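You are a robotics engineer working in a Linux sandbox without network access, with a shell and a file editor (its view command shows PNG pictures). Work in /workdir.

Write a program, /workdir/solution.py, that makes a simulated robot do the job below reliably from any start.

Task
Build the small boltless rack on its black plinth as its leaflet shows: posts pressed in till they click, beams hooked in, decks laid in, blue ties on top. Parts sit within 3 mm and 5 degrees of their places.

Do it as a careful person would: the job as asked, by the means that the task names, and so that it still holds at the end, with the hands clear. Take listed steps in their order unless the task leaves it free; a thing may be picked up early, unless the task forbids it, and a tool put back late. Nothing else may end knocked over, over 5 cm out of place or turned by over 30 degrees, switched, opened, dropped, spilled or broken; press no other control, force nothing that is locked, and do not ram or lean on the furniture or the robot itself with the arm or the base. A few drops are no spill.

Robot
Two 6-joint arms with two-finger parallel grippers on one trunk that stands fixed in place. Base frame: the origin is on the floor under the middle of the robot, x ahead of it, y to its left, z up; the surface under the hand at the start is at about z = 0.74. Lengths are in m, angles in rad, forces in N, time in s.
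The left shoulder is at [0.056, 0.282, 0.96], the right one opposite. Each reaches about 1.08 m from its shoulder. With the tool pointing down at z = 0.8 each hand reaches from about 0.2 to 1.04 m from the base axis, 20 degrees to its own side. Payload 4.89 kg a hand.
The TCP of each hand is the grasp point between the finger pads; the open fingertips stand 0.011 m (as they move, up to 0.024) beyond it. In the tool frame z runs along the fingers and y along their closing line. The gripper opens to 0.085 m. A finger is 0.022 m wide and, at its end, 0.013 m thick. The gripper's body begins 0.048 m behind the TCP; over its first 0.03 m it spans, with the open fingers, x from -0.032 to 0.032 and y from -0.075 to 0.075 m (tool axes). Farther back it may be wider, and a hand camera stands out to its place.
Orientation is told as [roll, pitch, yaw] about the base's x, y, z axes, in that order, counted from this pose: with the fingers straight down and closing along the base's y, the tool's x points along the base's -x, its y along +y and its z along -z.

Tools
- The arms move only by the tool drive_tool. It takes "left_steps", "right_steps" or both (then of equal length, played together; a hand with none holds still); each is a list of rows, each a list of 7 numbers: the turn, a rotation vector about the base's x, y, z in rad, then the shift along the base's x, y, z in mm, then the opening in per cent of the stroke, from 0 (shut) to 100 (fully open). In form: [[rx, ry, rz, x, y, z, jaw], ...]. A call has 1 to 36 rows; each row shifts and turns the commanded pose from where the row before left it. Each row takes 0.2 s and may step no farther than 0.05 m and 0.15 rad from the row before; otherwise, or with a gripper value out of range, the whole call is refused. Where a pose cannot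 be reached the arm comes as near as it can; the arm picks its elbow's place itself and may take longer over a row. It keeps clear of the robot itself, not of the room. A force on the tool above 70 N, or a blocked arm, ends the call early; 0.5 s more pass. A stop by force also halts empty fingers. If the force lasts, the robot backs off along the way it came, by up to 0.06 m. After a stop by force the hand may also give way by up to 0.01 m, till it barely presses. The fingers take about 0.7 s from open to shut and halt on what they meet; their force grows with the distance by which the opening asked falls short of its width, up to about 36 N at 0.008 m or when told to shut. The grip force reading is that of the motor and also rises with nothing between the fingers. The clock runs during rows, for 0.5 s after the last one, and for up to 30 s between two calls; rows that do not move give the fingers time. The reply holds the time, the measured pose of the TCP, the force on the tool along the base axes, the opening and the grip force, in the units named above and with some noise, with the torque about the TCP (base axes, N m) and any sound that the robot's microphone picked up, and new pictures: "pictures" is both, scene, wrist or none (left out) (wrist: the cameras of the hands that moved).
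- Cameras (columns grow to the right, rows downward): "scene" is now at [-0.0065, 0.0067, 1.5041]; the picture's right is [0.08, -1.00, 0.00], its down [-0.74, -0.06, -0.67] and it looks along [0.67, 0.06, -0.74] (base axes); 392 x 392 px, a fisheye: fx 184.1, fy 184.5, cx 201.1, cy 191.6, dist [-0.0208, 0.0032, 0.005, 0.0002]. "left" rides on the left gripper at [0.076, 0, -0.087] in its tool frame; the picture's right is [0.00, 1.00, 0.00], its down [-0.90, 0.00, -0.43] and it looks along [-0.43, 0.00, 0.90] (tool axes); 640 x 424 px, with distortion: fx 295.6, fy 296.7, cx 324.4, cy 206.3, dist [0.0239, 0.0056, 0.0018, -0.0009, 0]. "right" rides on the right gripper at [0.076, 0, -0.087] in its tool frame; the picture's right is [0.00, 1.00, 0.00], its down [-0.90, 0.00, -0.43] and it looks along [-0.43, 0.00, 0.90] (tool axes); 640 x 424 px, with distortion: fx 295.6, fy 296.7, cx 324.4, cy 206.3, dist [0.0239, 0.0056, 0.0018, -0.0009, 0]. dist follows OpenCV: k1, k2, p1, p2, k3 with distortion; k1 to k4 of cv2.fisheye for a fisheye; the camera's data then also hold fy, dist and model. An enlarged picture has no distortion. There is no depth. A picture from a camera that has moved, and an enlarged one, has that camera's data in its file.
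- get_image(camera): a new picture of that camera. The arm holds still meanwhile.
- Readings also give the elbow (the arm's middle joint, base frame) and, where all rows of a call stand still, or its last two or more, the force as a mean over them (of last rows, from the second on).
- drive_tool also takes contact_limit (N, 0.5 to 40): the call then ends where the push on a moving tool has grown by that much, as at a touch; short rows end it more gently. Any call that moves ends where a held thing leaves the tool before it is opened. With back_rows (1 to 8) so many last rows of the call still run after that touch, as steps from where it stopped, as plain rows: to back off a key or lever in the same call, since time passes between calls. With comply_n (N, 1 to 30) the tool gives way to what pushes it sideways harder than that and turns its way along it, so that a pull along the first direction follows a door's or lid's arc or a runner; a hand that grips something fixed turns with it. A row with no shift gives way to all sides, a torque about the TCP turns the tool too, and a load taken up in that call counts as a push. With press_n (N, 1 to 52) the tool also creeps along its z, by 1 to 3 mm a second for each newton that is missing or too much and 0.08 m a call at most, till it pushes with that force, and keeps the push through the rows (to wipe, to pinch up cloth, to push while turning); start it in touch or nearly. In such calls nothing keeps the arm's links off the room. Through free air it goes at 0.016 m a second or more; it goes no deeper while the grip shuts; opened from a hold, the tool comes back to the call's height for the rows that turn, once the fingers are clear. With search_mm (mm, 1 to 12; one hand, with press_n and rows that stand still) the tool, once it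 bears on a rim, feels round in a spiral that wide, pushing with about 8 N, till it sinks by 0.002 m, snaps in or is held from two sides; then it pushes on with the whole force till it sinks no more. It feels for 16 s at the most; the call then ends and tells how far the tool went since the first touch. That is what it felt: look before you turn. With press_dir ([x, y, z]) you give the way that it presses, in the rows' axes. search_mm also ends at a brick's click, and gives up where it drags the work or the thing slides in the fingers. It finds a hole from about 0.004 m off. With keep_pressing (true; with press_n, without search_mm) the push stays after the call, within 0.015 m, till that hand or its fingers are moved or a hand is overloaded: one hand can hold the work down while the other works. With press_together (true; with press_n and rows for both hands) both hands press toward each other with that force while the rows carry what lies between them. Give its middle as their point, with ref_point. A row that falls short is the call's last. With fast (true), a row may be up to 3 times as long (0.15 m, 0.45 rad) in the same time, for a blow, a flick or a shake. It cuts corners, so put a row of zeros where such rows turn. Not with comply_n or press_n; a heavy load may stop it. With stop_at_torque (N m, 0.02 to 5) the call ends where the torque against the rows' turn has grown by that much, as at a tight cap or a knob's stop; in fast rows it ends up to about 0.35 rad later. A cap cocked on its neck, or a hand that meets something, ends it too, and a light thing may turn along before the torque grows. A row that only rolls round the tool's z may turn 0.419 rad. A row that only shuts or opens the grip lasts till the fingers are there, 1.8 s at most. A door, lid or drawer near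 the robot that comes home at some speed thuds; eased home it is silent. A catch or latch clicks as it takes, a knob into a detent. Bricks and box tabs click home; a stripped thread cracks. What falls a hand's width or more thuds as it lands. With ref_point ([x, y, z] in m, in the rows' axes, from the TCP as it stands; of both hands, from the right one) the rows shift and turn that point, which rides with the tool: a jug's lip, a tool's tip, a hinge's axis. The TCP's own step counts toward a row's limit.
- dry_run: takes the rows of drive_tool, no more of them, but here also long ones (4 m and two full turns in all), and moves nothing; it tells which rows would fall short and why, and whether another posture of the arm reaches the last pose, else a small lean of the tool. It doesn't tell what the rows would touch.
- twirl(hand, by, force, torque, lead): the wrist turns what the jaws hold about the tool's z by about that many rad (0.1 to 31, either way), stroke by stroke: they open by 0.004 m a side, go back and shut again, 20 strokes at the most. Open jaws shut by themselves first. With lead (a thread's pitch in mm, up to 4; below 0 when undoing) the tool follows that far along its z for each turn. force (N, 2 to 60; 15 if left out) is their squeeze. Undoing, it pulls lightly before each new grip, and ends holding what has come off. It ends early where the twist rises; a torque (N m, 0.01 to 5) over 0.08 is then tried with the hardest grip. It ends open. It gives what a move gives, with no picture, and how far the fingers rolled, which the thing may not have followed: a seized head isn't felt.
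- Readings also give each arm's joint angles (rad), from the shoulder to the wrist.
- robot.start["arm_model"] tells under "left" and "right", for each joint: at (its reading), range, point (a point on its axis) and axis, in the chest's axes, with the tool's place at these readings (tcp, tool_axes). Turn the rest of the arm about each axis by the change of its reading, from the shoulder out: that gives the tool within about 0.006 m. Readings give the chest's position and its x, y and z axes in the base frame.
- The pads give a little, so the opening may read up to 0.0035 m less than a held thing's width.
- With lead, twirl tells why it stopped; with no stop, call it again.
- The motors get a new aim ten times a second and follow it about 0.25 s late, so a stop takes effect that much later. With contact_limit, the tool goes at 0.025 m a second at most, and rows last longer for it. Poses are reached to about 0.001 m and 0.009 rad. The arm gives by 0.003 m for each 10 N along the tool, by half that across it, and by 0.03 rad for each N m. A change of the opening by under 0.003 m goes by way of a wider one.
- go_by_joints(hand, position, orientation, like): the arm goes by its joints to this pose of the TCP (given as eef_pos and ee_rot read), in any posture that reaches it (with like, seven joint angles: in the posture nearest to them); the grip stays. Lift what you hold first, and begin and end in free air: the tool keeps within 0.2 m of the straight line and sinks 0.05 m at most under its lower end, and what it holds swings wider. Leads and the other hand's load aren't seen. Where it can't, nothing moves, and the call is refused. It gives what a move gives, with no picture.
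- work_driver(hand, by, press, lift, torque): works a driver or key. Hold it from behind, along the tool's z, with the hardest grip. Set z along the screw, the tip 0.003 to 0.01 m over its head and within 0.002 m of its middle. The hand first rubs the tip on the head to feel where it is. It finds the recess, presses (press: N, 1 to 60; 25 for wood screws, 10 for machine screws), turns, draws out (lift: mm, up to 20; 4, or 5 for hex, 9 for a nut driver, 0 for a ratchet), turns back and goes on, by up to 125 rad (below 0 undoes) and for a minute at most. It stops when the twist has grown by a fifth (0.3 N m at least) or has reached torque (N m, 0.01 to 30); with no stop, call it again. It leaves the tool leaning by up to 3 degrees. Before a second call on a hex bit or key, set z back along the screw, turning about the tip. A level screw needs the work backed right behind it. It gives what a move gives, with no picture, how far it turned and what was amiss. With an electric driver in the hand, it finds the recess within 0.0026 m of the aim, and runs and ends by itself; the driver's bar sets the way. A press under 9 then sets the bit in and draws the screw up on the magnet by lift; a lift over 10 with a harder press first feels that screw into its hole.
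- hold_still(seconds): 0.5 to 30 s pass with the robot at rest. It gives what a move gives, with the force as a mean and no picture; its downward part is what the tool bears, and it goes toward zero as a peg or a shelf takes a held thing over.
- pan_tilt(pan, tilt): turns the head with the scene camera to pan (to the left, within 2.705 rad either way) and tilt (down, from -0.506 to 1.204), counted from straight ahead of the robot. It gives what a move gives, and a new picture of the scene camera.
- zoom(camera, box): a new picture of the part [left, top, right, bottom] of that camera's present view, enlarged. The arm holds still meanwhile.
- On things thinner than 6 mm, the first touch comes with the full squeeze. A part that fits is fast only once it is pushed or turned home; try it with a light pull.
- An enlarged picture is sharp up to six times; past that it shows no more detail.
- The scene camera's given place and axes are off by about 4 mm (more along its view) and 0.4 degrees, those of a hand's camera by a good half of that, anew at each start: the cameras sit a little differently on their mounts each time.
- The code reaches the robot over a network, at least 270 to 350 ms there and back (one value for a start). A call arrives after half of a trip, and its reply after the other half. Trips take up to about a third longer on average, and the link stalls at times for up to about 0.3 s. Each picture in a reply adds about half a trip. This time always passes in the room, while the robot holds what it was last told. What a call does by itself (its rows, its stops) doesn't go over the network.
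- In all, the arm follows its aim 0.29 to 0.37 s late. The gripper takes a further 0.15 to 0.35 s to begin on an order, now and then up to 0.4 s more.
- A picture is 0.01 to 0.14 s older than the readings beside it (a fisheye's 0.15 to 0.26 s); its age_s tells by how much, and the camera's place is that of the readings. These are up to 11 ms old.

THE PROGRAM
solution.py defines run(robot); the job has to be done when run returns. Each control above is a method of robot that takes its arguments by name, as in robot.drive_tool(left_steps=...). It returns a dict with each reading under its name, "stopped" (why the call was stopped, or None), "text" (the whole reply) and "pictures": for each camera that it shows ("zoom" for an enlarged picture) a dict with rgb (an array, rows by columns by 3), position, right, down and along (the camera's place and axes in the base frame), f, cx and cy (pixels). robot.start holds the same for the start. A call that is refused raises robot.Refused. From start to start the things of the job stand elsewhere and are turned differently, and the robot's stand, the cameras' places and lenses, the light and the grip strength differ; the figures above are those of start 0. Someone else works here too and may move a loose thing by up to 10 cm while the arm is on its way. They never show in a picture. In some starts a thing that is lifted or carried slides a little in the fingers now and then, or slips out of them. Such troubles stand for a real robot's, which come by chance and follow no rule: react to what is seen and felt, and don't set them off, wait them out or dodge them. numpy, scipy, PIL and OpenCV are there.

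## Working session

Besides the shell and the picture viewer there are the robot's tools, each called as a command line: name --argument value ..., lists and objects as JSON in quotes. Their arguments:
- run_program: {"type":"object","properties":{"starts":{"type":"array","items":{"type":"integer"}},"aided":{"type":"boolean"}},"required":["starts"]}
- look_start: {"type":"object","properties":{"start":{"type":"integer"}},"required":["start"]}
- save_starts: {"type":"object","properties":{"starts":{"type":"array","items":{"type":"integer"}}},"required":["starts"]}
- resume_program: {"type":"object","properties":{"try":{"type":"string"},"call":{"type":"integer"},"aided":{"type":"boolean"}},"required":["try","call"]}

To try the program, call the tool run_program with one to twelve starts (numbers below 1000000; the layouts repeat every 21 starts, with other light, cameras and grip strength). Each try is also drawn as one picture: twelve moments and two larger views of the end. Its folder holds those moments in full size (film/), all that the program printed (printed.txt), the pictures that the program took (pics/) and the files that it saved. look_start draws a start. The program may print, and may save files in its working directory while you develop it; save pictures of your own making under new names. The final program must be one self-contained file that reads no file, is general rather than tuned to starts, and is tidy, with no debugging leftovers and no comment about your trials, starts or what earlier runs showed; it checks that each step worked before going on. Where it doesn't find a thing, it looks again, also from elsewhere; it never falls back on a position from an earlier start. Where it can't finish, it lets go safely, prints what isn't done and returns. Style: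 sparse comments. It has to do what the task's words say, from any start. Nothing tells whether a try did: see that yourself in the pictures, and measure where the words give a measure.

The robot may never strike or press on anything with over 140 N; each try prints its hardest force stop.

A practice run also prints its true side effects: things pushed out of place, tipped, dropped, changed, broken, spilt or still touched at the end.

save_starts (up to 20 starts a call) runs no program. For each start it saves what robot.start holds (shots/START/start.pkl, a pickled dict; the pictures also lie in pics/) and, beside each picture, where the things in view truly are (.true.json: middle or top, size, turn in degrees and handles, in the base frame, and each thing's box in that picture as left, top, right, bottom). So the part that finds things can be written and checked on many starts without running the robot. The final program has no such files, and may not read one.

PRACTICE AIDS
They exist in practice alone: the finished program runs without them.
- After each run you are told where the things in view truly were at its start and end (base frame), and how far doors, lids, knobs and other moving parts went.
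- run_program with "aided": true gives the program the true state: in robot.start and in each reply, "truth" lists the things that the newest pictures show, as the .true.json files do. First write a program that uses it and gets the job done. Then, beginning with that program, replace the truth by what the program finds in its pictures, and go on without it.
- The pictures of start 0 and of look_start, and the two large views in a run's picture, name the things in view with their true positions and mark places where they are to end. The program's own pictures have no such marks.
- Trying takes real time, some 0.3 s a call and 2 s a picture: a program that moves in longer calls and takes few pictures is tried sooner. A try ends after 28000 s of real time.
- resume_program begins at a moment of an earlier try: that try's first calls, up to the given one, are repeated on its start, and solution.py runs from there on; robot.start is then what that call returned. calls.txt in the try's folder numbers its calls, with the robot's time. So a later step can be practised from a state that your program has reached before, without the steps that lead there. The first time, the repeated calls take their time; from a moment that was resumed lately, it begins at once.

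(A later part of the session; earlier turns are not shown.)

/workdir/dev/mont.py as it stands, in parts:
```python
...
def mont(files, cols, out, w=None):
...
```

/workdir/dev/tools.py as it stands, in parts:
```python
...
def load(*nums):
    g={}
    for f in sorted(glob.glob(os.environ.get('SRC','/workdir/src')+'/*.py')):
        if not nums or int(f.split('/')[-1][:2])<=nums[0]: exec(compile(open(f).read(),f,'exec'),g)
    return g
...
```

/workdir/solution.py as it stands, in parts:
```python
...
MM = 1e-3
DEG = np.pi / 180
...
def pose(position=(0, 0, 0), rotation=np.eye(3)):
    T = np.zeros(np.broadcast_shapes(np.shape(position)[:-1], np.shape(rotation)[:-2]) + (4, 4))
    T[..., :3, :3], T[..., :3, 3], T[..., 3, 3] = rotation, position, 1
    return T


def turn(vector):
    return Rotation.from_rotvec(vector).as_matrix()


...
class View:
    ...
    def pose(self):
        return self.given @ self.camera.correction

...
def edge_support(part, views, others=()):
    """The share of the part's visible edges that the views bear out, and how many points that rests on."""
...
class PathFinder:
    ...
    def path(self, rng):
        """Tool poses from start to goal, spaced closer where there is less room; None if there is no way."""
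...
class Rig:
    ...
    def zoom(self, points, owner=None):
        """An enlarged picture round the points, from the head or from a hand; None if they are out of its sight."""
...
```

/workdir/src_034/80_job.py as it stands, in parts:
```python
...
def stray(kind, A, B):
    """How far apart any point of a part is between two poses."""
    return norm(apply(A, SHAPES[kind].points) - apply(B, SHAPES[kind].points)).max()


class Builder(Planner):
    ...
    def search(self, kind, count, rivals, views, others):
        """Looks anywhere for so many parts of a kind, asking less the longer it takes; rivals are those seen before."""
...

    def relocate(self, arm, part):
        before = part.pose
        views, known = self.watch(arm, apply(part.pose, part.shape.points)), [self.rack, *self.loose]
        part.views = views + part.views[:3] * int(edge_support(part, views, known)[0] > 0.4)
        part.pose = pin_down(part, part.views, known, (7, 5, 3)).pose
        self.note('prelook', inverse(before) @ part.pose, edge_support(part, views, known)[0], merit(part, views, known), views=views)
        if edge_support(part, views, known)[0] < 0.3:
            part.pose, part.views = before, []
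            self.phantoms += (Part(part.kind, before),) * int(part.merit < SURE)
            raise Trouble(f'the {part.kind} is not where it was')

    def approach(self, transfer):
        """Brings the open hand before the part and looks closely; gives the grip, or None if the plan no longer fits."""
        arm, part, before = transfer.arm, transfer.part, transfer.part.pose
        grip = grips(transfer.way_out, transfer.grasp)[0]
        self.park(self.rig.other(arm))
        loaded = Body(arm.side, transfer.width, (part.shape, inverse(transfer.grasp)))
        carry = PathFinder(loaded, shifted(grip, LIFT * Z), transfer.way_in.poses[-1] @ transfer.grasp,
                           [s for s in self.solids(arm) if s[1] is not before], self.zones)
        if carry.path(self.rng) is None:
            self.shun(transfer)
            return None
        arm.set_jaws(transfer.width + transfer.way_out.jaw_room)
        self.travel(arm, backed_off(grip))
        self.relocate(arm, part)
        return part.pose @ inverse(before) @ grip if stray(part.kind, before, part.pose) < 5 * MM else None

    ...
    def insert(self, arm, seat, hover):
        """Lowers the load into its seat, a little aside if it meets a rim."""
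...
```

```bash
cd /workdir && python3 - <<'E'
import glob,re,numpy as np
rows=[]
for f in sorted(glob.glob('runs/0[23]*/log.txt')):
    last=''
    for l in open(f):
        if ' transfer ' in l or ' onward ' in l: last=l
        m=re.search(r'measure \[.*\] \[.*\] (\S+) (\S+) (\S+) (\S+) v(\d+)',l)
        if m:
            kind=re.search(r'(post|beam|deck|tie) (left|right) cost',last)
            rows.append((f.split('/')[1],kind and kind[1],*map(float,m.groups())))
for k in('post','beam','deck','tie'):
    A=np.array([r[2:] for r in rows if r[1]==k and r[3]>150]); print(k,len(A),'part',np.percentile(A[:,0],[0,.5,2,10,50]).round(2),'rack',np.percentile(A[A[:,3]>150,2],[0,.5,2,10,50]).round(2))
print([r[:3] for r in sorted(rows,key=lambda r:r[2]) if r[1]=='post' and r[3]>150][:8])
def sub(f,a,b):
    s=open(f).read(); assert s.count(a)==1,(f,a); open(f,'w').write(s.replace(a,b))
sub('src/80_job.py',"""    def relocate(self, arm, part):
        before = part.pose
""","""    def relocate(self, arm, part):
        \"\"\"Looks closely at a loose part; faint edges will do if they lie where the part was seen from afar.\"\"\"
        before = part.pose
""")
sub('src/80_job.py',"        if edge_support(part, views, known)[0] < 0.3:\n            part.pose, part.views","        if edge_support(part, views, known)[0] < (0.17 if stray(part.kind, before, part.pose) < 7 * MM else 0.3):\n            part.pose, part.views")
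E
cat > dev/r3.py <<'E'
from tools import *
import re
g=load(); globals().update({k:v for k,v in g.items() if not k.startswith('__') and k not in('load',)})
for f in sorted(glob.glob('/workdir/runs/0[23]*/log.txt')):
    for l in open(f):
        if ' transfer ' in l: last=l
        m=re.search(r'prelook \[(.*)\|(.*)\] (\S+) (\S+) v(\d+)',l)
        if m and 0.17<=float(m[3])<0.3:
            kind=re.search(r'(post|beam|deck|tie) (left|right) cost.*from \[([^|]*)',last)
            d=stray(kind[1],np.eye(4),pose(np.array(m[1].split(),float)*MM,turn(np.array(m[2].split(),float)*DEG)))
            print(f.split('/')[3],kind[1],kind[3],'support',m[3],'stray %.1f'%(d*1000),'ACCEPT' if d<7*MM else 'reject')
E
python3 dev/r3.py; python3 dev/final.py; python3 dev/lint.py; diff dev/solution_final_033.py solution.py; python3 - <<'E'
import sys,glob,json,cv2; sys.path.insert(0,'dev')
from mont import mont
z=[f for f in sorted(glob.glob('runs/035_start216/pics/*zoom.png')) if json.load(open(f[:-3]+'json'))['position'][2]>1.4]
mont([z[2],z[3],z[-2],z[-1]],4,'dev/m.png',450)
E
```

```text
post 375 part [0.31 0.34 0.4  0.49 0.56] rack [0.17 0.28 0.42 0.49 0.57]
beam 676 part [0.52 0.53 0.6  0.75 0.8 ] rack [0.29 0.31 0.35 0.49 0.55]
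deck 295 part [0.44 0.5  0.53 0.59 0.68] rack [0.31 0.31 0.35 0.51 0.55]
tie 227 part [0.62 0.63 0.65 0.67 0.74] rack [0.26 0.26 0.34 0.46 0.55]
[('030_start43', 'post', 0.31), ('031_start69', 'post', 0.33), ('031_start69', 'post', 0.34), ('031_start69', 'post', 0.35), ('028_start45', 'post', 0.38), ('030_start43', 'post', 0.39), ('030_start43', 'post', 0.4), ('031_start69', 'post', 0.4)]
026_start105 post 565.8 -626.8 758.3 support 0.21 stray 32.2 reject
026_start105 post 566.8 -659.4 749.5 support 0.20 stray 12.5 reject
026_start109 beam 730.6 377.7 897.3 support 0.17 stray 26.3 reject
026_start109 beam 837.9 -109.6 849.3 support 0.29 stray 21.6 reject
026_start109 beam 923.9 -127.6 955.4 support 0.24 stray 46.0 reject
030_start43 post 633.1 42.9 738.3 support 0.28 stray 1.7 ACCEPT
030_start49 post 557.0 -432.9 753.6 support 0.24 stray 20.2 reject
030_start49 post 622.7 -7.4 741.0 support 0.25 stray 6.0 ACCEPT
035_start212 post 767.2 84.5 739.6 support 0.28 stray 0.8 ACCEPT
035_start212 post 663.7 90.6 739.4 support 0.29 stray 2.1 ACCEPT
035_start212 post 663.7 90.8 739.4 support 0.26 stray 5.9 ACCEPT
035_start212 post 663.3 90.6 739.6 support 0.27 stray 2.3 ACCEPT
035_start212 post 1080.0 -290.9 753.4 support 0.22 stray 209.8 reject
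2034 lines; longest 125
CompletedProcess(args='python3 -m pyflakes /workdir/solution.py', returncode=1, stdout='', stderr='
python3.13: No module named pyflakes\n')
524c524
<         """For each tool pose: the gap to the solids and table, the gap to the zones of clutter, the spare reach."""
---
>         """For each tool pose: the gap to the solids and table, that to the zones, that to low clutter, the spare reach."""
531c531
<                      np.minimum(distance_to(zones, points, self.radii), lowest - CLUTTER_Z), spare]
---
>                      distance_to(zones, points, self.radii), lowest - CLUTTER_Z, spare]
572,573c572,573
<             need = (self.end_room - 1.5 * MM + away * [4 * self.wanted, 0.2, 0.05]).min(1)
<             tight = (self.room(c[::stride]) < np.minimum(need, [self.wanted, 0.015, 0.008])).any(1)
---
>             need = (self.end_room - 1.5 * MM + away * [4 * self.wanted, 0.2, 0.2, 0.05]).min(1)
>             tight = (self.room(c[::stride]) < np.minimum(need, [self.wanted, 0.015, 0.015, 0.008])).any(1)
788a789,790
> LEAFLET = Shape([box((-140, 380), (0, 150), (-100, 300))], 1e3)
> LEAFLET_PLACE = pose(85 * MM * Y, turn(-27 * DEG * X))
1231c1233,1234
<         return [(BACKDROP, self.rack.pose)] + [(UNSEEN, self.rack.pose)] * self.unseen
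---
>         behind = [(BACKDROP, self.rack.pose), (LEAFLET, self.rack.pose @ LEAFLET_PLACE)]
>         return behind + [(UNSEEN, self.rack.pose)] * self.unseen
1284c1287
<             poses = poses[(room > [0.04, 0.02, 0.015]).all(1)]
---
>             poses = poses[(room > [0.04, 0.02, 0.02, 0.015]).all(1)]
1504,1510c1507,1515
<         options = [(way, slot) for slot in slots if slot.kind == part.kind for way in ways_in(slot, self.rack.pose)]
<         options += [(Way([T, shifted(T, LIFT * Z)], 8 + 3 * T[0, 3]), None)
<                     for T in self.free_spots(part, resting_poses(part.kind), len(options) > 0)[:300]]
<         costs = [self.rate_held(arm, way) for way, _ in options]
<         if not np.isfinite(costs).any():
<             raise Trouble(f'no place to put the {part.kind} down')
<         return Transfer(min(costs), arm, part, inverse(arm.held), arm.width, None, *options[np.argmin(costs)])
---
>         into_slots = [(way, slot) for slot in slots if slot.kind == part.kind for way in ways_in(slot, self.rack.pose)]
>         for _ in range(8):
>             spots = self.free_spots(part, resting_poses(part.kind), len(into_slots) > 0)[:300]
>             options = into_slots + [(Way([T, shifted(T, LIFT * Z)], 8 + 3 * T[0, 3]), None) for T in spots]
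>             costs = [self.rate_held(arm, way) for way, _ in options]
>             if np.isfinite(costs).any():
>                 return Transfer(min(costs), arm, part, inverse(arm.held), arm.width, None, *options[np.argmin(costs)])
>             self.rig.keep_in_touch()
>         raise Trouble(f'no place to put the {part.kind} down')
1699a1705
>         """Looks closely at a loose part; faint edges will do if they lie where the part was seen from afar."""
1704c1710
<         if edge_support(part, views, known)[0] < 0.3:
---
>         if edge_support(part, views, known)[0] < (0.17 if stray(part.kind, before, part.pose) < 7 * MM else 0.3):
```

View /workdir/dev/m.png

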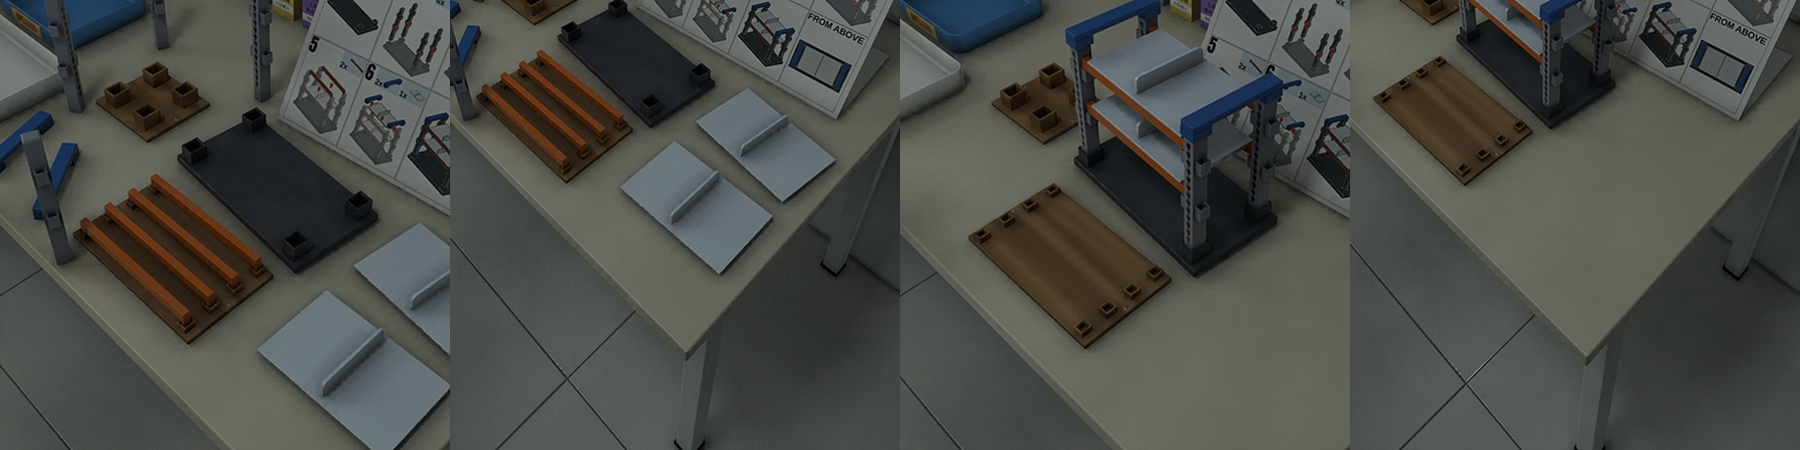

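```bash
cd /workdir && cp solution.py dev/solution_final_036.py && grep -c -E "note\(|#DEV|pickle|open\(" solution.py; python3 - <<'E'
import json,glob
print({tuple(t['centre']) for f in glob.glob('shots/7/pics/*.true.json') for t in (lambda j:j if isinstance(j,list) else j.get('things',j))(json.load(open(f))) if t['name']=='rack post'})
E
```

```text
0
{(0.905, 0.25, 0.842), (0.789, 0.148, 0.842), (0.624, -0.021, 0.842), (0.76, 0.004, 0.842)}
```

run_program --starts '[217,218,219,220,221,222]'

```text
start 217: the program ran to its end; ended at 1190 s after 507 calls; force stops 0; side effects: none; picture: runs/036_start217/film.png
truly, at the start (base frame, m): rack plinth middle [0.896, -0.121, 0.759], turned -89.0 degrees; rack beam middle [0.654, -0.135, 0.761], turned -90.0 degrees; rack beam middle [0.691, -0.135, 0.761], turned -90.0 degrees; rack deck middle [0.716, -0.386, 0.757], turned 107.0 degrees; rack beam middle [0.895, 0.039, 0.753], turned 2.0 degrees; rack beam middle [0.765, -0.135, 0.761], turned -90.0 degrees; rack deck middle [0.89, -0.39, 0.757], turned -84.0 degrees; end tie middle [0.668, 0.146, 0.75], turned -2.0 degrees; end tie middle [0.71, 0.104, 0.75], turned 2.0 degrees; rack post middle [0.789, 0.148, 0.842], turned -122.0 degrees; rack post middle [0.905, 0.25, 0.842], turned -77.0 degrees; rack post middle [0.76, 0.004, 0.842], turned -66.0 degrees; rack post middle [0.624, -0.021, 0.842], turned 80.0 degrees; white tray middle [0.73, 0.39, 0.76], turned -90.0 degrees
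truly, at the end (base frame, m): rack plinth middle [0.896, -0.121, 0.759], turned -89.0 degrees; rack beam middle [0.844, -0.122, 0.85], turned -89.0 degrees; rack beam middle [0.844, -0.122, 0.92], turned -89.0 degrees; rack deck middle [0.897, -0.121, 0.873], turned 91.0 degrees; rack beam middle [0.948, -0.12, 0.92], turned 91.0 degrees; rack beam middle [0.948, -0.121, 0.85], turned -89.0 degrees; rack deck middle [0.896, -0.122, 0.943], turned -89.0 degrees; end tie middle [0.898, -0.231, 0.96], turned -89.0 degrees; end tie middle [0.894, -0.011, 0.96], turned -89.0 degrees; rack post middle [0.946, -0.011, 0.859], turned -89.0 degrees; rack post middle [0.842, -0.012, 0.859], turned -89.0 degrees; rack post middle [0.95, -0.23, 0.859], turned -89.0 degrees; rack post middle [0.846, -0.232, 0.859], turned 91.0 degrees
The rack is built.

start 218: the program ran to its end; ended at 1230 s after 536 calls; force stops 0; side effects: none; picture: runs/036_start218/film.png
truly, at the start (base frame, m): rack plinth middle [0.868, -0.056, 0.759], turned -89.0 degrees; rack beam middle [0.623, -0.05, 0.753], turned -94.0 degrees; rack beam middle [0.656, 0.154, 0.753], turned -58.0 degrees; rack deck middle [0.711, -0.327, 0.757], turned -114.0 degrees; rack beam middle [0.729, -0.085, 0.761], turned -90.0 degrees; rack beam middle [0.766, -0.085, 0.761], turned -90.0 degrees; rack deck middle [0.908, -0.315, 0.757], turned -88.0 degrees; end tie middle [0.783, 0.168, 0.75], turned 179.0 degrees; end tie middle [0.74, 0.165, 0.75], turned -2.0 degrees; rack post middle [1.057, 0.215, 0.75], turned 102.0 degrees; rack post middle [0.995, 0.272, 0.842], turned 80.0 degrees; rack post middle [0.861, 0.334, 0.782], turned 91.0 degrees; rack post middle [0.743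, 0.066, 0.842], turned 81.0 degrees
truly, at the end (base frame, m): rack plinth middle [0.868, -0.056, 0.759], turned -89.0 degrees; rack beam middle [0.817, -0.057, 0.92], turned 91.0 degrees; rack beam middle [0.92, -0.055, 0.85], turned -89.0 degrees; rack deck middle [0.869, -0.055, 0.873], turned -89.0 degrees; rack beam middle [0.92, -0.055, 0.92], turned 91.0 degrees; rack beam middle [0.816, -0.056, 0.85], turned -89.0 degrees; rack deck middle [0.869, -0.056, 0.943], turned -89.0 degrees; end tie middle [0.867, 0.054, 0.96], turned -89.0 degrees; end tie middle [0.87, -0.165, 0.96], turned -89.0 degrees; rack post middle [0.922, -0.165, 0.859], turned 91.0 degrees; rack post middle [0.815, 0.054, 0.859], turned 91.0 degrees; rack post middle [0.919, 0.055, 0.859], turned -89.0 degrees; rack post middle [0.818, -0.166, 0.859], turned 92.0 degrees
The rack is built.

start 219: the program ran to its end; ended at 1053 s after 498 calls; force stops 0; side effects: none; picture: runs/036_start219/film.png
truly, at the start (base frame, m): rack plinth middle [0.9, -0.086, 0.759], turned -91.0 degrees; rack beam middle [0.654, -0.085, 0.761], turned -90.0 degrees; rack beam middle [0.691, -0.085, 0.761], turned -90.0 degrees; rack deck middle [0.723, -0.364, 0.757], turned 74.0 degrees; rack beam middle [0.728, -0.085, 0.761], turned -90.0 degrees; rack beam middle [0.765, -0.085, 0.761], turned -90.0 degrees; rack deck middle [0.912, -0.331, 0.757], turned -95.0 degrees; end tie middle [0.71, 0.223, 0.75], turned -107.0 degrees; end tie middle [0.751, 0.121, 0.75], turned -135.0 degrees; rack post middle [0.648, 0.122, 0.842], turned -34.0 degrees; rack post middle [1.035, 0.123, 0.842], turned 81.0 degrees; rack post middle [0.614, 0.045, 0.842], turned 62.0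 degrees; rack post middle [1.017, 0.295, 0.842], turned 33.0 degrees; white tray middle [0.73, 0.44, 0.76], turned -90.0 degrees
truly, at the end (base frame, m): rack plinth middle [0.9, -0.086, 0.759], turned -91.0 degrees; rack beam middle [0.952, -0.086, 0.85], turned -91.0 degrees; rack beam middle [0.848, -0.085, 0.92], turned 89.0 degrees; rack deck middle [0.9, -0.086, 0.873], turned 89.0 degrees; rack beam middle [0.952, -0.087, 0.92], turned -91.0 degrees; rack beam middle [0.848, -0.085, 0.85], turned 89.0 degrees; rack deck middle [0.9, -0.086, 0.943], turned -91.0 degrees; end tie middle [0.902, 0.024, 0.96], turned -91.0 degrees; end tie middle [0.898, -0.196, 0.96], turned -91.0 degrees; rack post middle [0.95, -0.197, 0.859], turned -91.0 degrees; rack post middle [0.954, 0.023, 0.859], turned 89.0 degrees; rack post middle [0.846, -0.195, 0.859], turned 89.0 degrees; rack post middle [0.85, 0.025, 0.859], turned -91.0 degrees
The rack is built.

start 220: the program ran to its end; ended at 1124 s after 524 calls; force stops 0; side effects: none; picture: runs/036_start220/film.png
truly, at the start (base frame, m): rack plinth middle [0.873, -0.016, 0.759], turned -83.0 degrees; rack beam middle [0.654, -0.035, 0.761], turned -90.0 degrees; rack beam middle [0.691, -0.035, 0.761], turned -90.0 degrees; rack deck middle [0.683, -0.299, 0.757], turned -84.0 degrees; rack beam middle [0.728, -0.035, 0.761], turned -90.0 degrees; rack beam middle [0.765, -0.035, 0.761], turned -90.0 degrees; rack deck middle [0.926, -0.272, 0.757], turned -109.0 degrees; end tie middle [0.654, 0.188, 0.75], turned -3.0 degrees; end tie middle [0.925, 0.359, 0.75], turned -98.0 degrees; rack post middle [0.722, 0.196, 0.842], turned 128.0 degrees; rack post middle [0.894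, 0.219, 0.85], turned -104.0 degrees; rack post middle [0.777, 0.163, 0.842], turned -64.0 degrees; rack post middle [0.723, 0.286, 0.842], turned 42.0 degrees
truly, at the end (base frame, m): rack plinth middle [0.874, -0.016, 0.759], turned -83.0 degrees; rack beam middle [0.925, -0.009, 0.92], turned 97.0 degrees; rack beam middle [0.822, -0.022, 0.92], turned -83.0 degrees; rack deck middle [0.873, -0.016, 0.943], turned -83.0 degrees; rack beam middle [0.925, -0.01, 0.85], turned 97.0 degrees; rack beam middle [0.822, -0.022, 0.85], turned 97.0 degrees; rack deck middle [0.873, -0.016, 0.873], turned -83.0 degrees; end tie middle [0.887, -0.125, 0.96], turned -83.0 degrees; end tie middle [0.861, 0.093, 0.96], turned -83.0 degrees; rack post middle [0.938, -0.119, 0.859], turned 98.0 degrees; rack post middle [0.912, 0.099, 0.859], turned -84.0 degrees; rack post middle [0.835, -0.131, 0.859], turned -83.0 degrees; rack post middle [0.809, 0.087, 0.859], turned 96.0 degrees
The rack is built.

start 221: the program ran to its end; ended at 1156 s after 540 calls; force stops 0; side effects: none; picture: runs/036_start221/film.png
truly, at the start (base frame, m): rack plinth middle [0.911, -0.088, 0.759], turned -87.0 degrees; rack beam middle [0.653, -0.073, 0.761], turned -85.0 degrees; rack beam middle [0.691, -0.085, 0.761], turned -90.0 degrees; rack deck middle [0.702, -0.353, 0.757], turned -87.0 degrees; rack beam middle [0.728, -0.085, 0.761], turned -90.0 degrees; rack beam middle [0.765, -0.085, 0.761], turned -90.0 degrees; rack deck middle [0.88, -0.37, 0.757], turned 70.0 degrees; end tie middle [0.656, 0.202, 0.75], turned 138.0 degrees; end tie middle [0.761, 0.14, 0.75], turned 11.0 degrees; rack post middle [1.011, 0.139, 0.842], turned 39.0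 degrees; rack post middle [0.795, 0.251, 0.843], turned 124.0 degrees; rack post middle [0.684, 0.064, 0.842], turned -115.0 degrees; rack post middle [0.879, 0.293, 0.842], turned -55.0 degrees; white tray middle [0.73, 0.44, 0.76], turned -90.0 degrees
truly, at the end (base frame, m): rack plinth middle [0.911, -0.088, 0.759], turned -88.0 degrees; rack beam middle [0.963, -0.086, 0.85], turned -88.0 degrees; rack beam middle [0.859, -0.091, 0.85], turned -88.0 degrees; rack deck middle [0.911, -0.089, 0.943], turned -88.0 degrees; rack beam middle [0.859, -0.091, 0.92], turned -88.0 degrees; rack beam middle [0.963, -0.086, 0.92], turned -88.0 degrees; rack deck middle [0.911, -0.088, 0.873], turned 92.0 degrees; end tie middle [0.916, -0.198, 0.96], turned 92.0 degrees; end tie middle [0.906, 0.022, 0.96], turned 93.0 degrees; rack post middle [0.958, 0.024, 0.859], turned 93.0 degrees; rack post middle [0.968, -0.196, 0.859], turned 93.0 degrees; rack post middle [0.864, -0.2, 0.859], turned -87.0 degrees; rack post middle [0.854, 0.019, 0.859], turned -87.0 degrees
The rack is built.

start 222: the program ran to its end; ended at 1089 s after 523 calls; force stops 0; side effects: none; picture: runs/036_start222/film.png
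truly, at the start (base frame, m): rack plinth middle [0.727, 0.072, 0.759], turned -140.0 degrees; rack beam middle [0.544, 0.255, 0.761], turned -135.0 degrees; rack beam middle [0.57, 0.229, 0.761], turned -135.0 degrees; rack deck middle [0.403, 0.046, 0.757], turned -131.0 degrees; rack beam middle [0.596, 0.203, 0.761], turned -135.0 degrees; rack beam middle [0.607, 0.142, 0.756], turned -145.0 degrees; rack deck middle [0.547, -0.12, 0.757], turned -144.0 degrees; end tie middle [0.735, 0.435, 0.75], turned -58.0 degrees; end tie middle [0.798, 0.399, 0.75], turned -30.0 degrees; rack post middle [0.983, 0.075, 0.842], turned -174.0 degrees; rack post middle [0.956, 0.193, 0.842], turned 21.0 degrees; rack post middle [0.825, 0.249, 0.85], turned 27.0 degrees; rack post middle [0.86, 0.367, 0.842], turned -10.0 degrees; counter rack leaflet middle [0.794, -0.189, 0.873], turned -125.0 degrees
truly, at the end (base frame, m): rack plinth middle [0.726, 0.072, 0.759], turned -140.0 degrees; rack beam middle [0.759, 0.032, 0.92], turned -140.0 degrees; rack beam middle [0.693, 0.112, 0.92], turned -140.0 degrees; rack deck middle [0.726, 0.072, 0.943], turned -140.0 degrees; rack beam middle [0.693, 0.113, 0.85], turned -140.0 degrees; rack beam middle [0.76, 0.032, 0.85], turned -140.0 degrees; rack deck middle [0.726, 0.073, 0.873], turned -140.0 degrees; end tie middle [0.642, 0.002, 0.96], turned -140.0 degrees; end tie middle [0.811, 0.143, 0.96], turned -140.0 degrees; rack post middle [0.844, 0.103, 0.859], turned -139.0 degrees; rack post middle [0.675, -0.038, 0.859], turned 40.0 degrees; rack post middle [0.777, 0.183, 0.859], turned 40.0 degrees; rack post middle [0.609, 0.042, 0.859], turned 40.0 degrees; counter rack leaflet middle [0.794, -0.189, 0.873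], turned -125.0 degrees
The rack is built.
```

run_program --starts '[223,233,234,235,236,237]'

```text
start 223: the program ran to its end; ended at 1136 s after 510 calls; force stops 0; side effects: none; picture: runs/037_start223/film.png
truly, at the start (base frame, m): rack plinth middle [0.871, -0.118, 0.759], turned -89.0 degrees; rack beam middle [0.63, -0.134, 0.753], turned -90.0 degrees; rack beam middle [0.691, -0.135, 0.761], turned -90.0 degrees; rack deck middle [0.697, -0.4, 0.757], turned -84.0 degrees; rack beam middle [0.728, -0.135, 0.761], turned -90.0 degrees; rack beam middle [0.765, -0.135, 0.761], turned -90.0 degrees; rack deck middle [0.863, -0.419, 0.757], turned 74.0 degrees; end tie middle [0.651, 0.147, 0.75], turned 3.0 degrees; end tie middle [0.747, 0.151, 0.75], turned -57.0 degrees; rack post middle [0.722, 0.056, 0.842], turned 33.0 degrees; rack post middle [1.045, 0.056, 0.842], turned 89.0 degrees; rack post middle [0.875, 0.268, 0.842], turned 90.0 degrees; rack post middle [0.962, 0.057, 0.842], turned -28.0 degrees
truly, at the end (base frame, m): rack plinth middle [0.871, -0.118, 0.759], turned -89.0 degrees; rack beam middle [0.819, -0.119, 0.85], turned -89.0 degrees; rack beam middle [0.923, -0.117, 0.92], turned 91.0 degrees; rack deck middle [0.87, -0.117, 0.943], turned -89.0 degrees; rack beam middle [0.819, -0.119, 0.92], turned -89.0 degrees; rack beam middle [0.923, -0.117, 0.85], turned -89.0 degrees; rack deck middle [0.871, -0.118, 0.873], turned 91.0 degrees; end tie middle [0.869, -0.008, 0.96], turned 91.0 degrees; end tie middle [0.874, -0.227, 0.96], turned -89.0 degrees; rack post middle [0.821, -0.229, 0.859], turned 91.0 degrees; rack post middle [0.921, -0.007, 0.859], turned 91.0 degrees; rack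 post middle [0.817, -0.009, 0.859], turned 91.0 degrees; rack post middle [0.925, -0.227, 0.859], turned -89.0 degrees
The rack is built.

start 233: the program ran to its end; ended at 1161 s after 500 calls; force stops 0; side effects: none; picture: runs/037_start233/film.png
truly, at the start (base frame, m): rack plinth middle [0.894, -0.173, 0.759], turned -77.0 degrees; rack beam middle [0.654, -0.185, 0.761], turned -90.0 degrees; rack beam middle [0.691, -0.185, 0.761], turned -90.0 degrees; rack deck middle [0.708, -0.435, 0.757], turned -168.0 degrees; rack beam middle [0.728, -0.185, 0.761], turned -90.0 degrees; rack beam middle [0.765, -0.185, 0.761], turned -90.0 degrees; rack deck middle [0.881, -0.431, 0.757], turned -91.0 degrees; end tie middle [0.683, 0.004, 0.75], turned 81.0 degrees; end tie middle [0.717, 0.148, 0.75], turned -85.0 degrees; rack post middle [0.876, 0.071, 0.85], turned 149.0 degrees; rack post middle [0.991, 0.146, 0.842], turned 129.0 degrees; rack post middle [0.663, 0.092, 0.842], turned -148.0 degrees; rack post middle [0.767, 0.086, 0.842], turned 38.0 degrees; white tray middle [0.73, 0.34, 0.76], turned -90.0 degrees
truly, at the end (base frame, m): rack plinth middle [0.894, -0.173, 0.759], turned -77.0 degrees; rack beam middle [0.843, -0.184, 0.85], turned 103.0 degrees; rack deck middle [0.894, -0.173, 0.873], turned -77.0 degrees; rack beam middle [0.843, -0.184, 0.92], turned 103.0 degrees; rack beam middle [0.944, -0.161, 0.92], turned -77.0 degrees; rack deck middle [0.894, -0.173, 0.943], turned -77.0 degrees; end tie middle [0.87, -0.065, 0.96], turned 103.0 degrees; end tie middle [0.918, -0.28, 0.96], turned -77.0 degrees; rack post middle [0.92, -0.054, 0.859], turned 103.0 degrees; rack post middle [0.819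, -0.077, 0.859], turned 103.0 degrees; rack post middle [0.867, -0.291, 0.859], turned -78.0 degrees; rack post middle [0.969, -0.269, 0.859], turned 103.0 degrees
The rack is built.

start 234: the program ran to its end; ended at 1169 s after 515 calls; force stops 0; side effects: none; picture: runs/037_start234/film.png
truly, at the start (base frame, m): rack plinth middle [0.764, 0.016, 0.759], turned -134.0 degrees; rack beam middle [0.586, 0.2, 0.753], turned 41.0 degrees; rack beam middle [0.641, 0.158, 0.761], turned -135.0 degrees; rack deck middle [0.467, -0.029, 0.757], turned 133.0 degrees; rack beam middle [0.667, 0.132, 0.761], turned -135.0 degrees; rack beam middle [0.693, 0.106, 0.761], turned -135.0 degrees; rack deck middle [0.607, -0.233, 0.757], turned -53.0 degrees; end tie middle [0.765, 0.306, 0.75], turned 89.0 degrees; end tie middle [0.834, 0.243, 0.75], turned 127.0 degrees; rack post middle [0.851, 0.372, 0.842], turned -153.0 degrees; rack post middle [1.103, 0.169, 0.843], turned 145.0 degrees; rack post middle [0.828, 0.095, 0.766], turned -60.0 degrees; rack post middle [0.906, -0.04, 0.842], turned 112.0 degrees; counter rack leaflet middle [0.863, -0.283, 0.873], turned -137.0 degrees
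truly, at the end (base frame, m): rack plinth middle [0.764, 0.016, 0.759], turned -134.0 degrees; rack beam middle [0.802, -0.021, 0.85], turned 46.0 degrees; rack beam middle [0.801, -0.021, 0.92], turned -134.0 degrees; rack deck middle [0.763, 0.016, 0.873], turned 46.0 degrees; rack beam middle [0.727, 0.052, 0.92], turned -134.0 degrees; rack beam middle [0.726, 0.052, 0.85], turned -134.0 degrees; rack deck middle [0.764, 0.015, 0.943], turned -134.0 degrees; end tie middle [0.687, -0.063, 0.96], turned 46.0 degrees; end tie middle [0.84, 0.095, 0.96], turned 46.0 degrees; rack post middle [0.65, -0.027, 0.859], turned -134.0 degrees; rack post middle [0.803, 0.131, 0.859], turned -134.0 degrees; rack post middle [0.878, 0.059, 0.859], turned 47.0 degrees; rack post middle [0.725, -0.1, 0.859], turned 46.0 degrees
The rack is built.

start 235: the program ran to its end; ended at 1223 s after 527 calls; force stops 0; side effects: none; picture: runs/037_start235/film.png
truly, at the start (base frame, m): rack plinth middle [0.89, -0.135, 0.759], turned -90.0 degrees; rack beam middle [0.597, -0.093, 0.745], turned 94.0 degrees; rack beam middle [0.691, -0.135, 0.761], turned -90.0 degrees; rack deck middle [0.708, -0.375, 0.757], turned 53.0 degrees; rack beam middle [0.728, -0.135, 0.761], turned -90.0 degrees; rack beam middle [0.996, -0.113, 0.753], turned -89.0 degrees; rack deck middle [0.89, -0.39, 0.757], turned -92.0 degrees; end tie middle [0.67, 0.115, 0.75], turned 3.0 degrees; end tie middle [0.74, 0.115, 0.75], turned -2.0 degrees; rack post middle [0.625, 0.074, 0.842], turned -118.0 degrees; rack post middle [0.888, 0.12, 0.85], turned 108.0 degrees; rack post middle [0.901, 0.232, 0.842], turned -146.0 degrees; rack post middle [0.799, 0.057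, 0.842], turned -37.0 degrees; white tray middle [0.73, 0.39, 0.76], turned -90.0 degrees
truly, at the end (base frame, m): rack plinth middle [0.89, -0.135, 0.759], turned -90.0 degrees; rack beam middle [0.942, -0.135, 0.85], turned -90.0 degrees; rack beam middle [0.838, -0.135, 0.92], turned -90.0 degrees; rack deck middle [0.891, -0.134, 0.873], turned 90.0 degrees; rack beam middle [0.942, -0.135, 0.92], turned -90.0 degrees; rack beam middle [0.838, -0.135, 0.85], turned -90.0 degrees; rack deck middle [0.891, -0.135, 0.943], turned -90.0 degrees; end tie middle [0.89, -0.025, 0.96], turned 90.0 degrees; end tie middle [0.89, -0.245, 0.96], turned -90.0 degrees; rack post middle [0.838, -0.245, 0.859], turned -90.0 degrees; rack post middle [0.942, -0.025, 0.859], turned 90.0 degrees; rack post middle [0.838, -0.025, 0.859], turned -90.0 degrees; rack post middle [0.942, -0.245, 0.859], turned -90.0 degrees
The rack is built.

start 236: the program ran to its end; ended at 1418 s after 567 calls; force stops 0; side effects: none; picture: runs/037_start236/film.png
truly, at the start (base frame, m): rack plinth middle [0.758, -0.019, 0.759], turned -139.0 degrees; rack beam middle [0.595, 0.174, 0.759], turned 47.0 degrees; rack beam middle [0.641, 0.158, 0.761], turned -135.0 degrees; rack deck middle [0.448, -0.038, 0.757], turned -131.0 degrees; rack beam middle [0.667, 0.132, 0.761], turned -135.0 degrees; rack beam middle [0.693, 0.106, 0.761], turned -135.0 degrees; rack deck middle [0.546, -0.148, 0.757], turned -134.0 degrees; end tie middle [0.812, 0.388, 0.75], turned 124.0 degrees; end tie middle [0.823, 0.318, 0.75], turned 140.0 degrees; rack post middle [0.888, 0.114, 0.842], turned -85.0 degrees; rack post middle [1.044, 0.173, 0.842], turned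 -53.0 degrees; rack post middle [0.892, 0.311, 0.842], turned 105.0 degrees; rack post middle [0.955, -0.014, 0.842], turned 123.0 degrees; counter rack leaflet middle [0.839, -0.252, 0.873], turned -129.0 degrees
truly, at the end (base frame, m): rack plinth middle [0.758, -0.019, 0.759], turned -139.0 degrees; rack beam middle [0.792, -0.059, 0.85], turned 41.0 degrees; rack beam middle [0.724, 0.02, 0.92], turned -139.0 degrees; rack deck middle [0.758, -0.02, 0.943], turned -139.0 degrees; rack beam middle [0.792, -0.059, 0.92], turned -139.0 degrees; rack beam middle [0.724, 0.02, 0.85], turned -139.0 degrees; rack deck middle [0.759, -0.02, 0.873], turned -139.0 degrees; end tie middle [0.675, -0.091, 0.96], turned 41.0 degrees; end tie middle [0.841, 0.052, 0.96], turned 41.0 degrees; rack post middle [0.807, 0.092, 0.859], turned -139.0 degrees; rack post middle [0.875, 0.013, 0.859], turned 41.0 degrees; rack post middle [0.641, -0.051, 0.859], turned 41.0 degrees; rack post middle [0.709, -0.13, 0.859], turned 40.0 degrees; counter rack leaflet middle [0.839, -0.252, 0.873], turned -129.0 degrees
Setback: the beam slipped out of the fingers
The rack is built.

start 237: the program ran to its end; ended at 1048 s after 482 calls; force stops 0; side effects: none; picture: runs/037_start237/film.png
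truly, at the start (base frame, m): rack plinth middle [0.768, 0.018, 0.759], turned -141.0 degrees; rack beam middle [0.615, 0.184, 0.761], turned -135.0 degrees; rack beam middle [0.641, 0.158, 0.761], turned -135.0 degrees; rack deck middle [0.491, -0.071, 0.757], turned -135.0 degrees; rack beam middle [0.667, 0.132, 0.761], turned -135.0 degrees; rack beam middle [0.693, 0.106, 0.761], turned -135.0 degrees; rack deck middle [0.596, -0.181, 0.757], turned -142.0 degrees; end tie middle [0.781, 0.313, 0.75], turned -96.0 degrees; end tie middle [0.856, 0.386, 0.75], turned -117.0 degrees; rack post middle [0.943, 0.318, 0.843], turned 166.0 degrees; rack post middle [1.11, 0.209, 0.842], turned 24.0 degrees; rack post middle [0.651, 0.277, 0.842], turned -157.0 degrees; rack post middle [0.97, 0.038, 0.842], turned -138.0 degrees; counter rack leaflet middle [0.851, -0.207, 0.873], turned -131.0 degrees
truly, at the end (base frame, m): rack plinth middle [0.768, 0.018, 0.759], turned -141.0 degrees; rack beam middle [0.801, -0.021, 0.85], turned -141.0 degrees; rack beam middle [0.801, -0.022, 0.92], turned -141.0 degrees; rack deck middle [0.768, 0.017, 0.943], turned -141.0 degrees; rack beam middle [0.735, 0.059, 0.92], turned -140.0 degrees; rack beam middle [0.735, 0.059, 0.85], turned -141.0 degrees; rack deck middle [0.767, 0.018, 0.873], turned -141.0 degrees; end tie middle [0.853, 0.088, 0.96], turned -141.0 degrees; end tie middle [0.683, -0.052, 0.96], turned -141.0 degrees; rack post middle [0.82, 0.128, 0.859], turned -140.0 degrees; rack post middle [0.886, 0.048, 0.859], turned 40.0 degrees; rack post middle [0.65, -0.011, 0.859], turned -141.0 degrees; rack post middle [0.716, -0.092, 0.859], turned -141.0 degrees
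The rack is built.
```

```bash
cd /workdir; cmp solution.py dev/solution_final_036.py && echo same; wc -l solution.py; ls runs | tail -15; ls runs/037_start233; ls runs/037_start233/pics | wc -l; cat dev/mont.py
```

```text
same
2034 solution.py
034_start216
035_start212
035_start216
036_start217
036_start218
036_start219
036_start220
036_start221
036_start222
037_start223
037_start233
037_start234
037_start235
037_start236
037_start237
calls.txt
film
film.png
pics
printed.txt
solution.py
438
import sys, cv2, numpy as np
def mont(files, cols, out, w=None):
    ims=[cv2.imread(f) if isinstance(f,str) else f for f in files]
    if w: ims=[cv2.resize(i,(w,int(i.shape[0]*w/i.shape[1])),interpolation=cv2.INTER_AREA if w<i.shape[1] else cv2.INTER_CUBIC) for i in ims]
    H=max(i.shape[0] for i in ims); W=max(i.shape[1] for i in ims)
    rows=(len(ims)+cols-1)//cols
    o=np.zeros((rows*H,cols*W,3),np.uint8)
    for k,i in enumerate(ims):
        o[(k//cols)*H:(k//cols)*H+i.shape[0],(k%cols)*W:(k%cols)*W+i.shape[1]]=i
    cv2.imwrite(out,o)
if __name__=='__main__':
    mont(sys.argv[4:],int(sys.argv[2]),sys.argv[1],int(sys.argv[3]) or None)
```

```bash
cd /workdir; for d in runs/036_* runs/037_*; do echo "== $d"; tail -4 $d/printed.txt; ls $d/film | tail -3 | tr '\n' ' '; echo; cmp $d/solution.py solution.py; done; ls runs/037_start233/pics | tail -20; cat runs/037_start233/printed.txt
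```

```text
== runs/036_start217
The rack is built.
09_799s.png 10_1099s.png 11_1190s.png 
== runs/036_start218
The rack is built.
09_983s.png 10_1094s.png 11_1230s.png 
== runs/036_start219
The rack is built.
09_757s.png 10_991s.png 11_1053s.png 
== runs/036_start220
The rack is built.
09_861s.png 10_961s.png 11_1124s.png 
== runs/036_start221
The rack is built.
09_926s.png 10_1029s.png 11_1156s.png 
== runs/036_start222
The rack is built.
09_859s.png 10_955s.png 11_1089s.png 
== runs/037_start223
The rack is built.
09_754s.png 10_1033s.png 11_1136s.png 
== runs/037_start233
The rack is built.
09_769s.png 10_1056s.png 11_1161s.png 
== runs/037_start234
The rack is built.
09_880s.png 10_1033s.png 11_1169s.png 
== runs/037_start235
The rack is built.
09_968s.png 10_1079s.png 11_1223s.png 
== runs/037_start236
Setback: the beam slipped out of the fingers
The rack is built.
09_1040s.png 10_1217s.png 11_1418s.png 
== runs/037_start237
The rack is built.
09_748s.png 10_976s.png 11_1048s.png 
529_zoom.json
529_zoom.png
530_zoom.json
530_zoom.png
531_zoom.json
531_zoom.png
533_left.json
533_left.png
535_left.json
535_left.png
538_left.json
538_left.png
541_right.json
541_right.png
543_right.json
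543_right.png
545_left.json
545_left.png
546_right.json
546_right.png
The rack is built.
```

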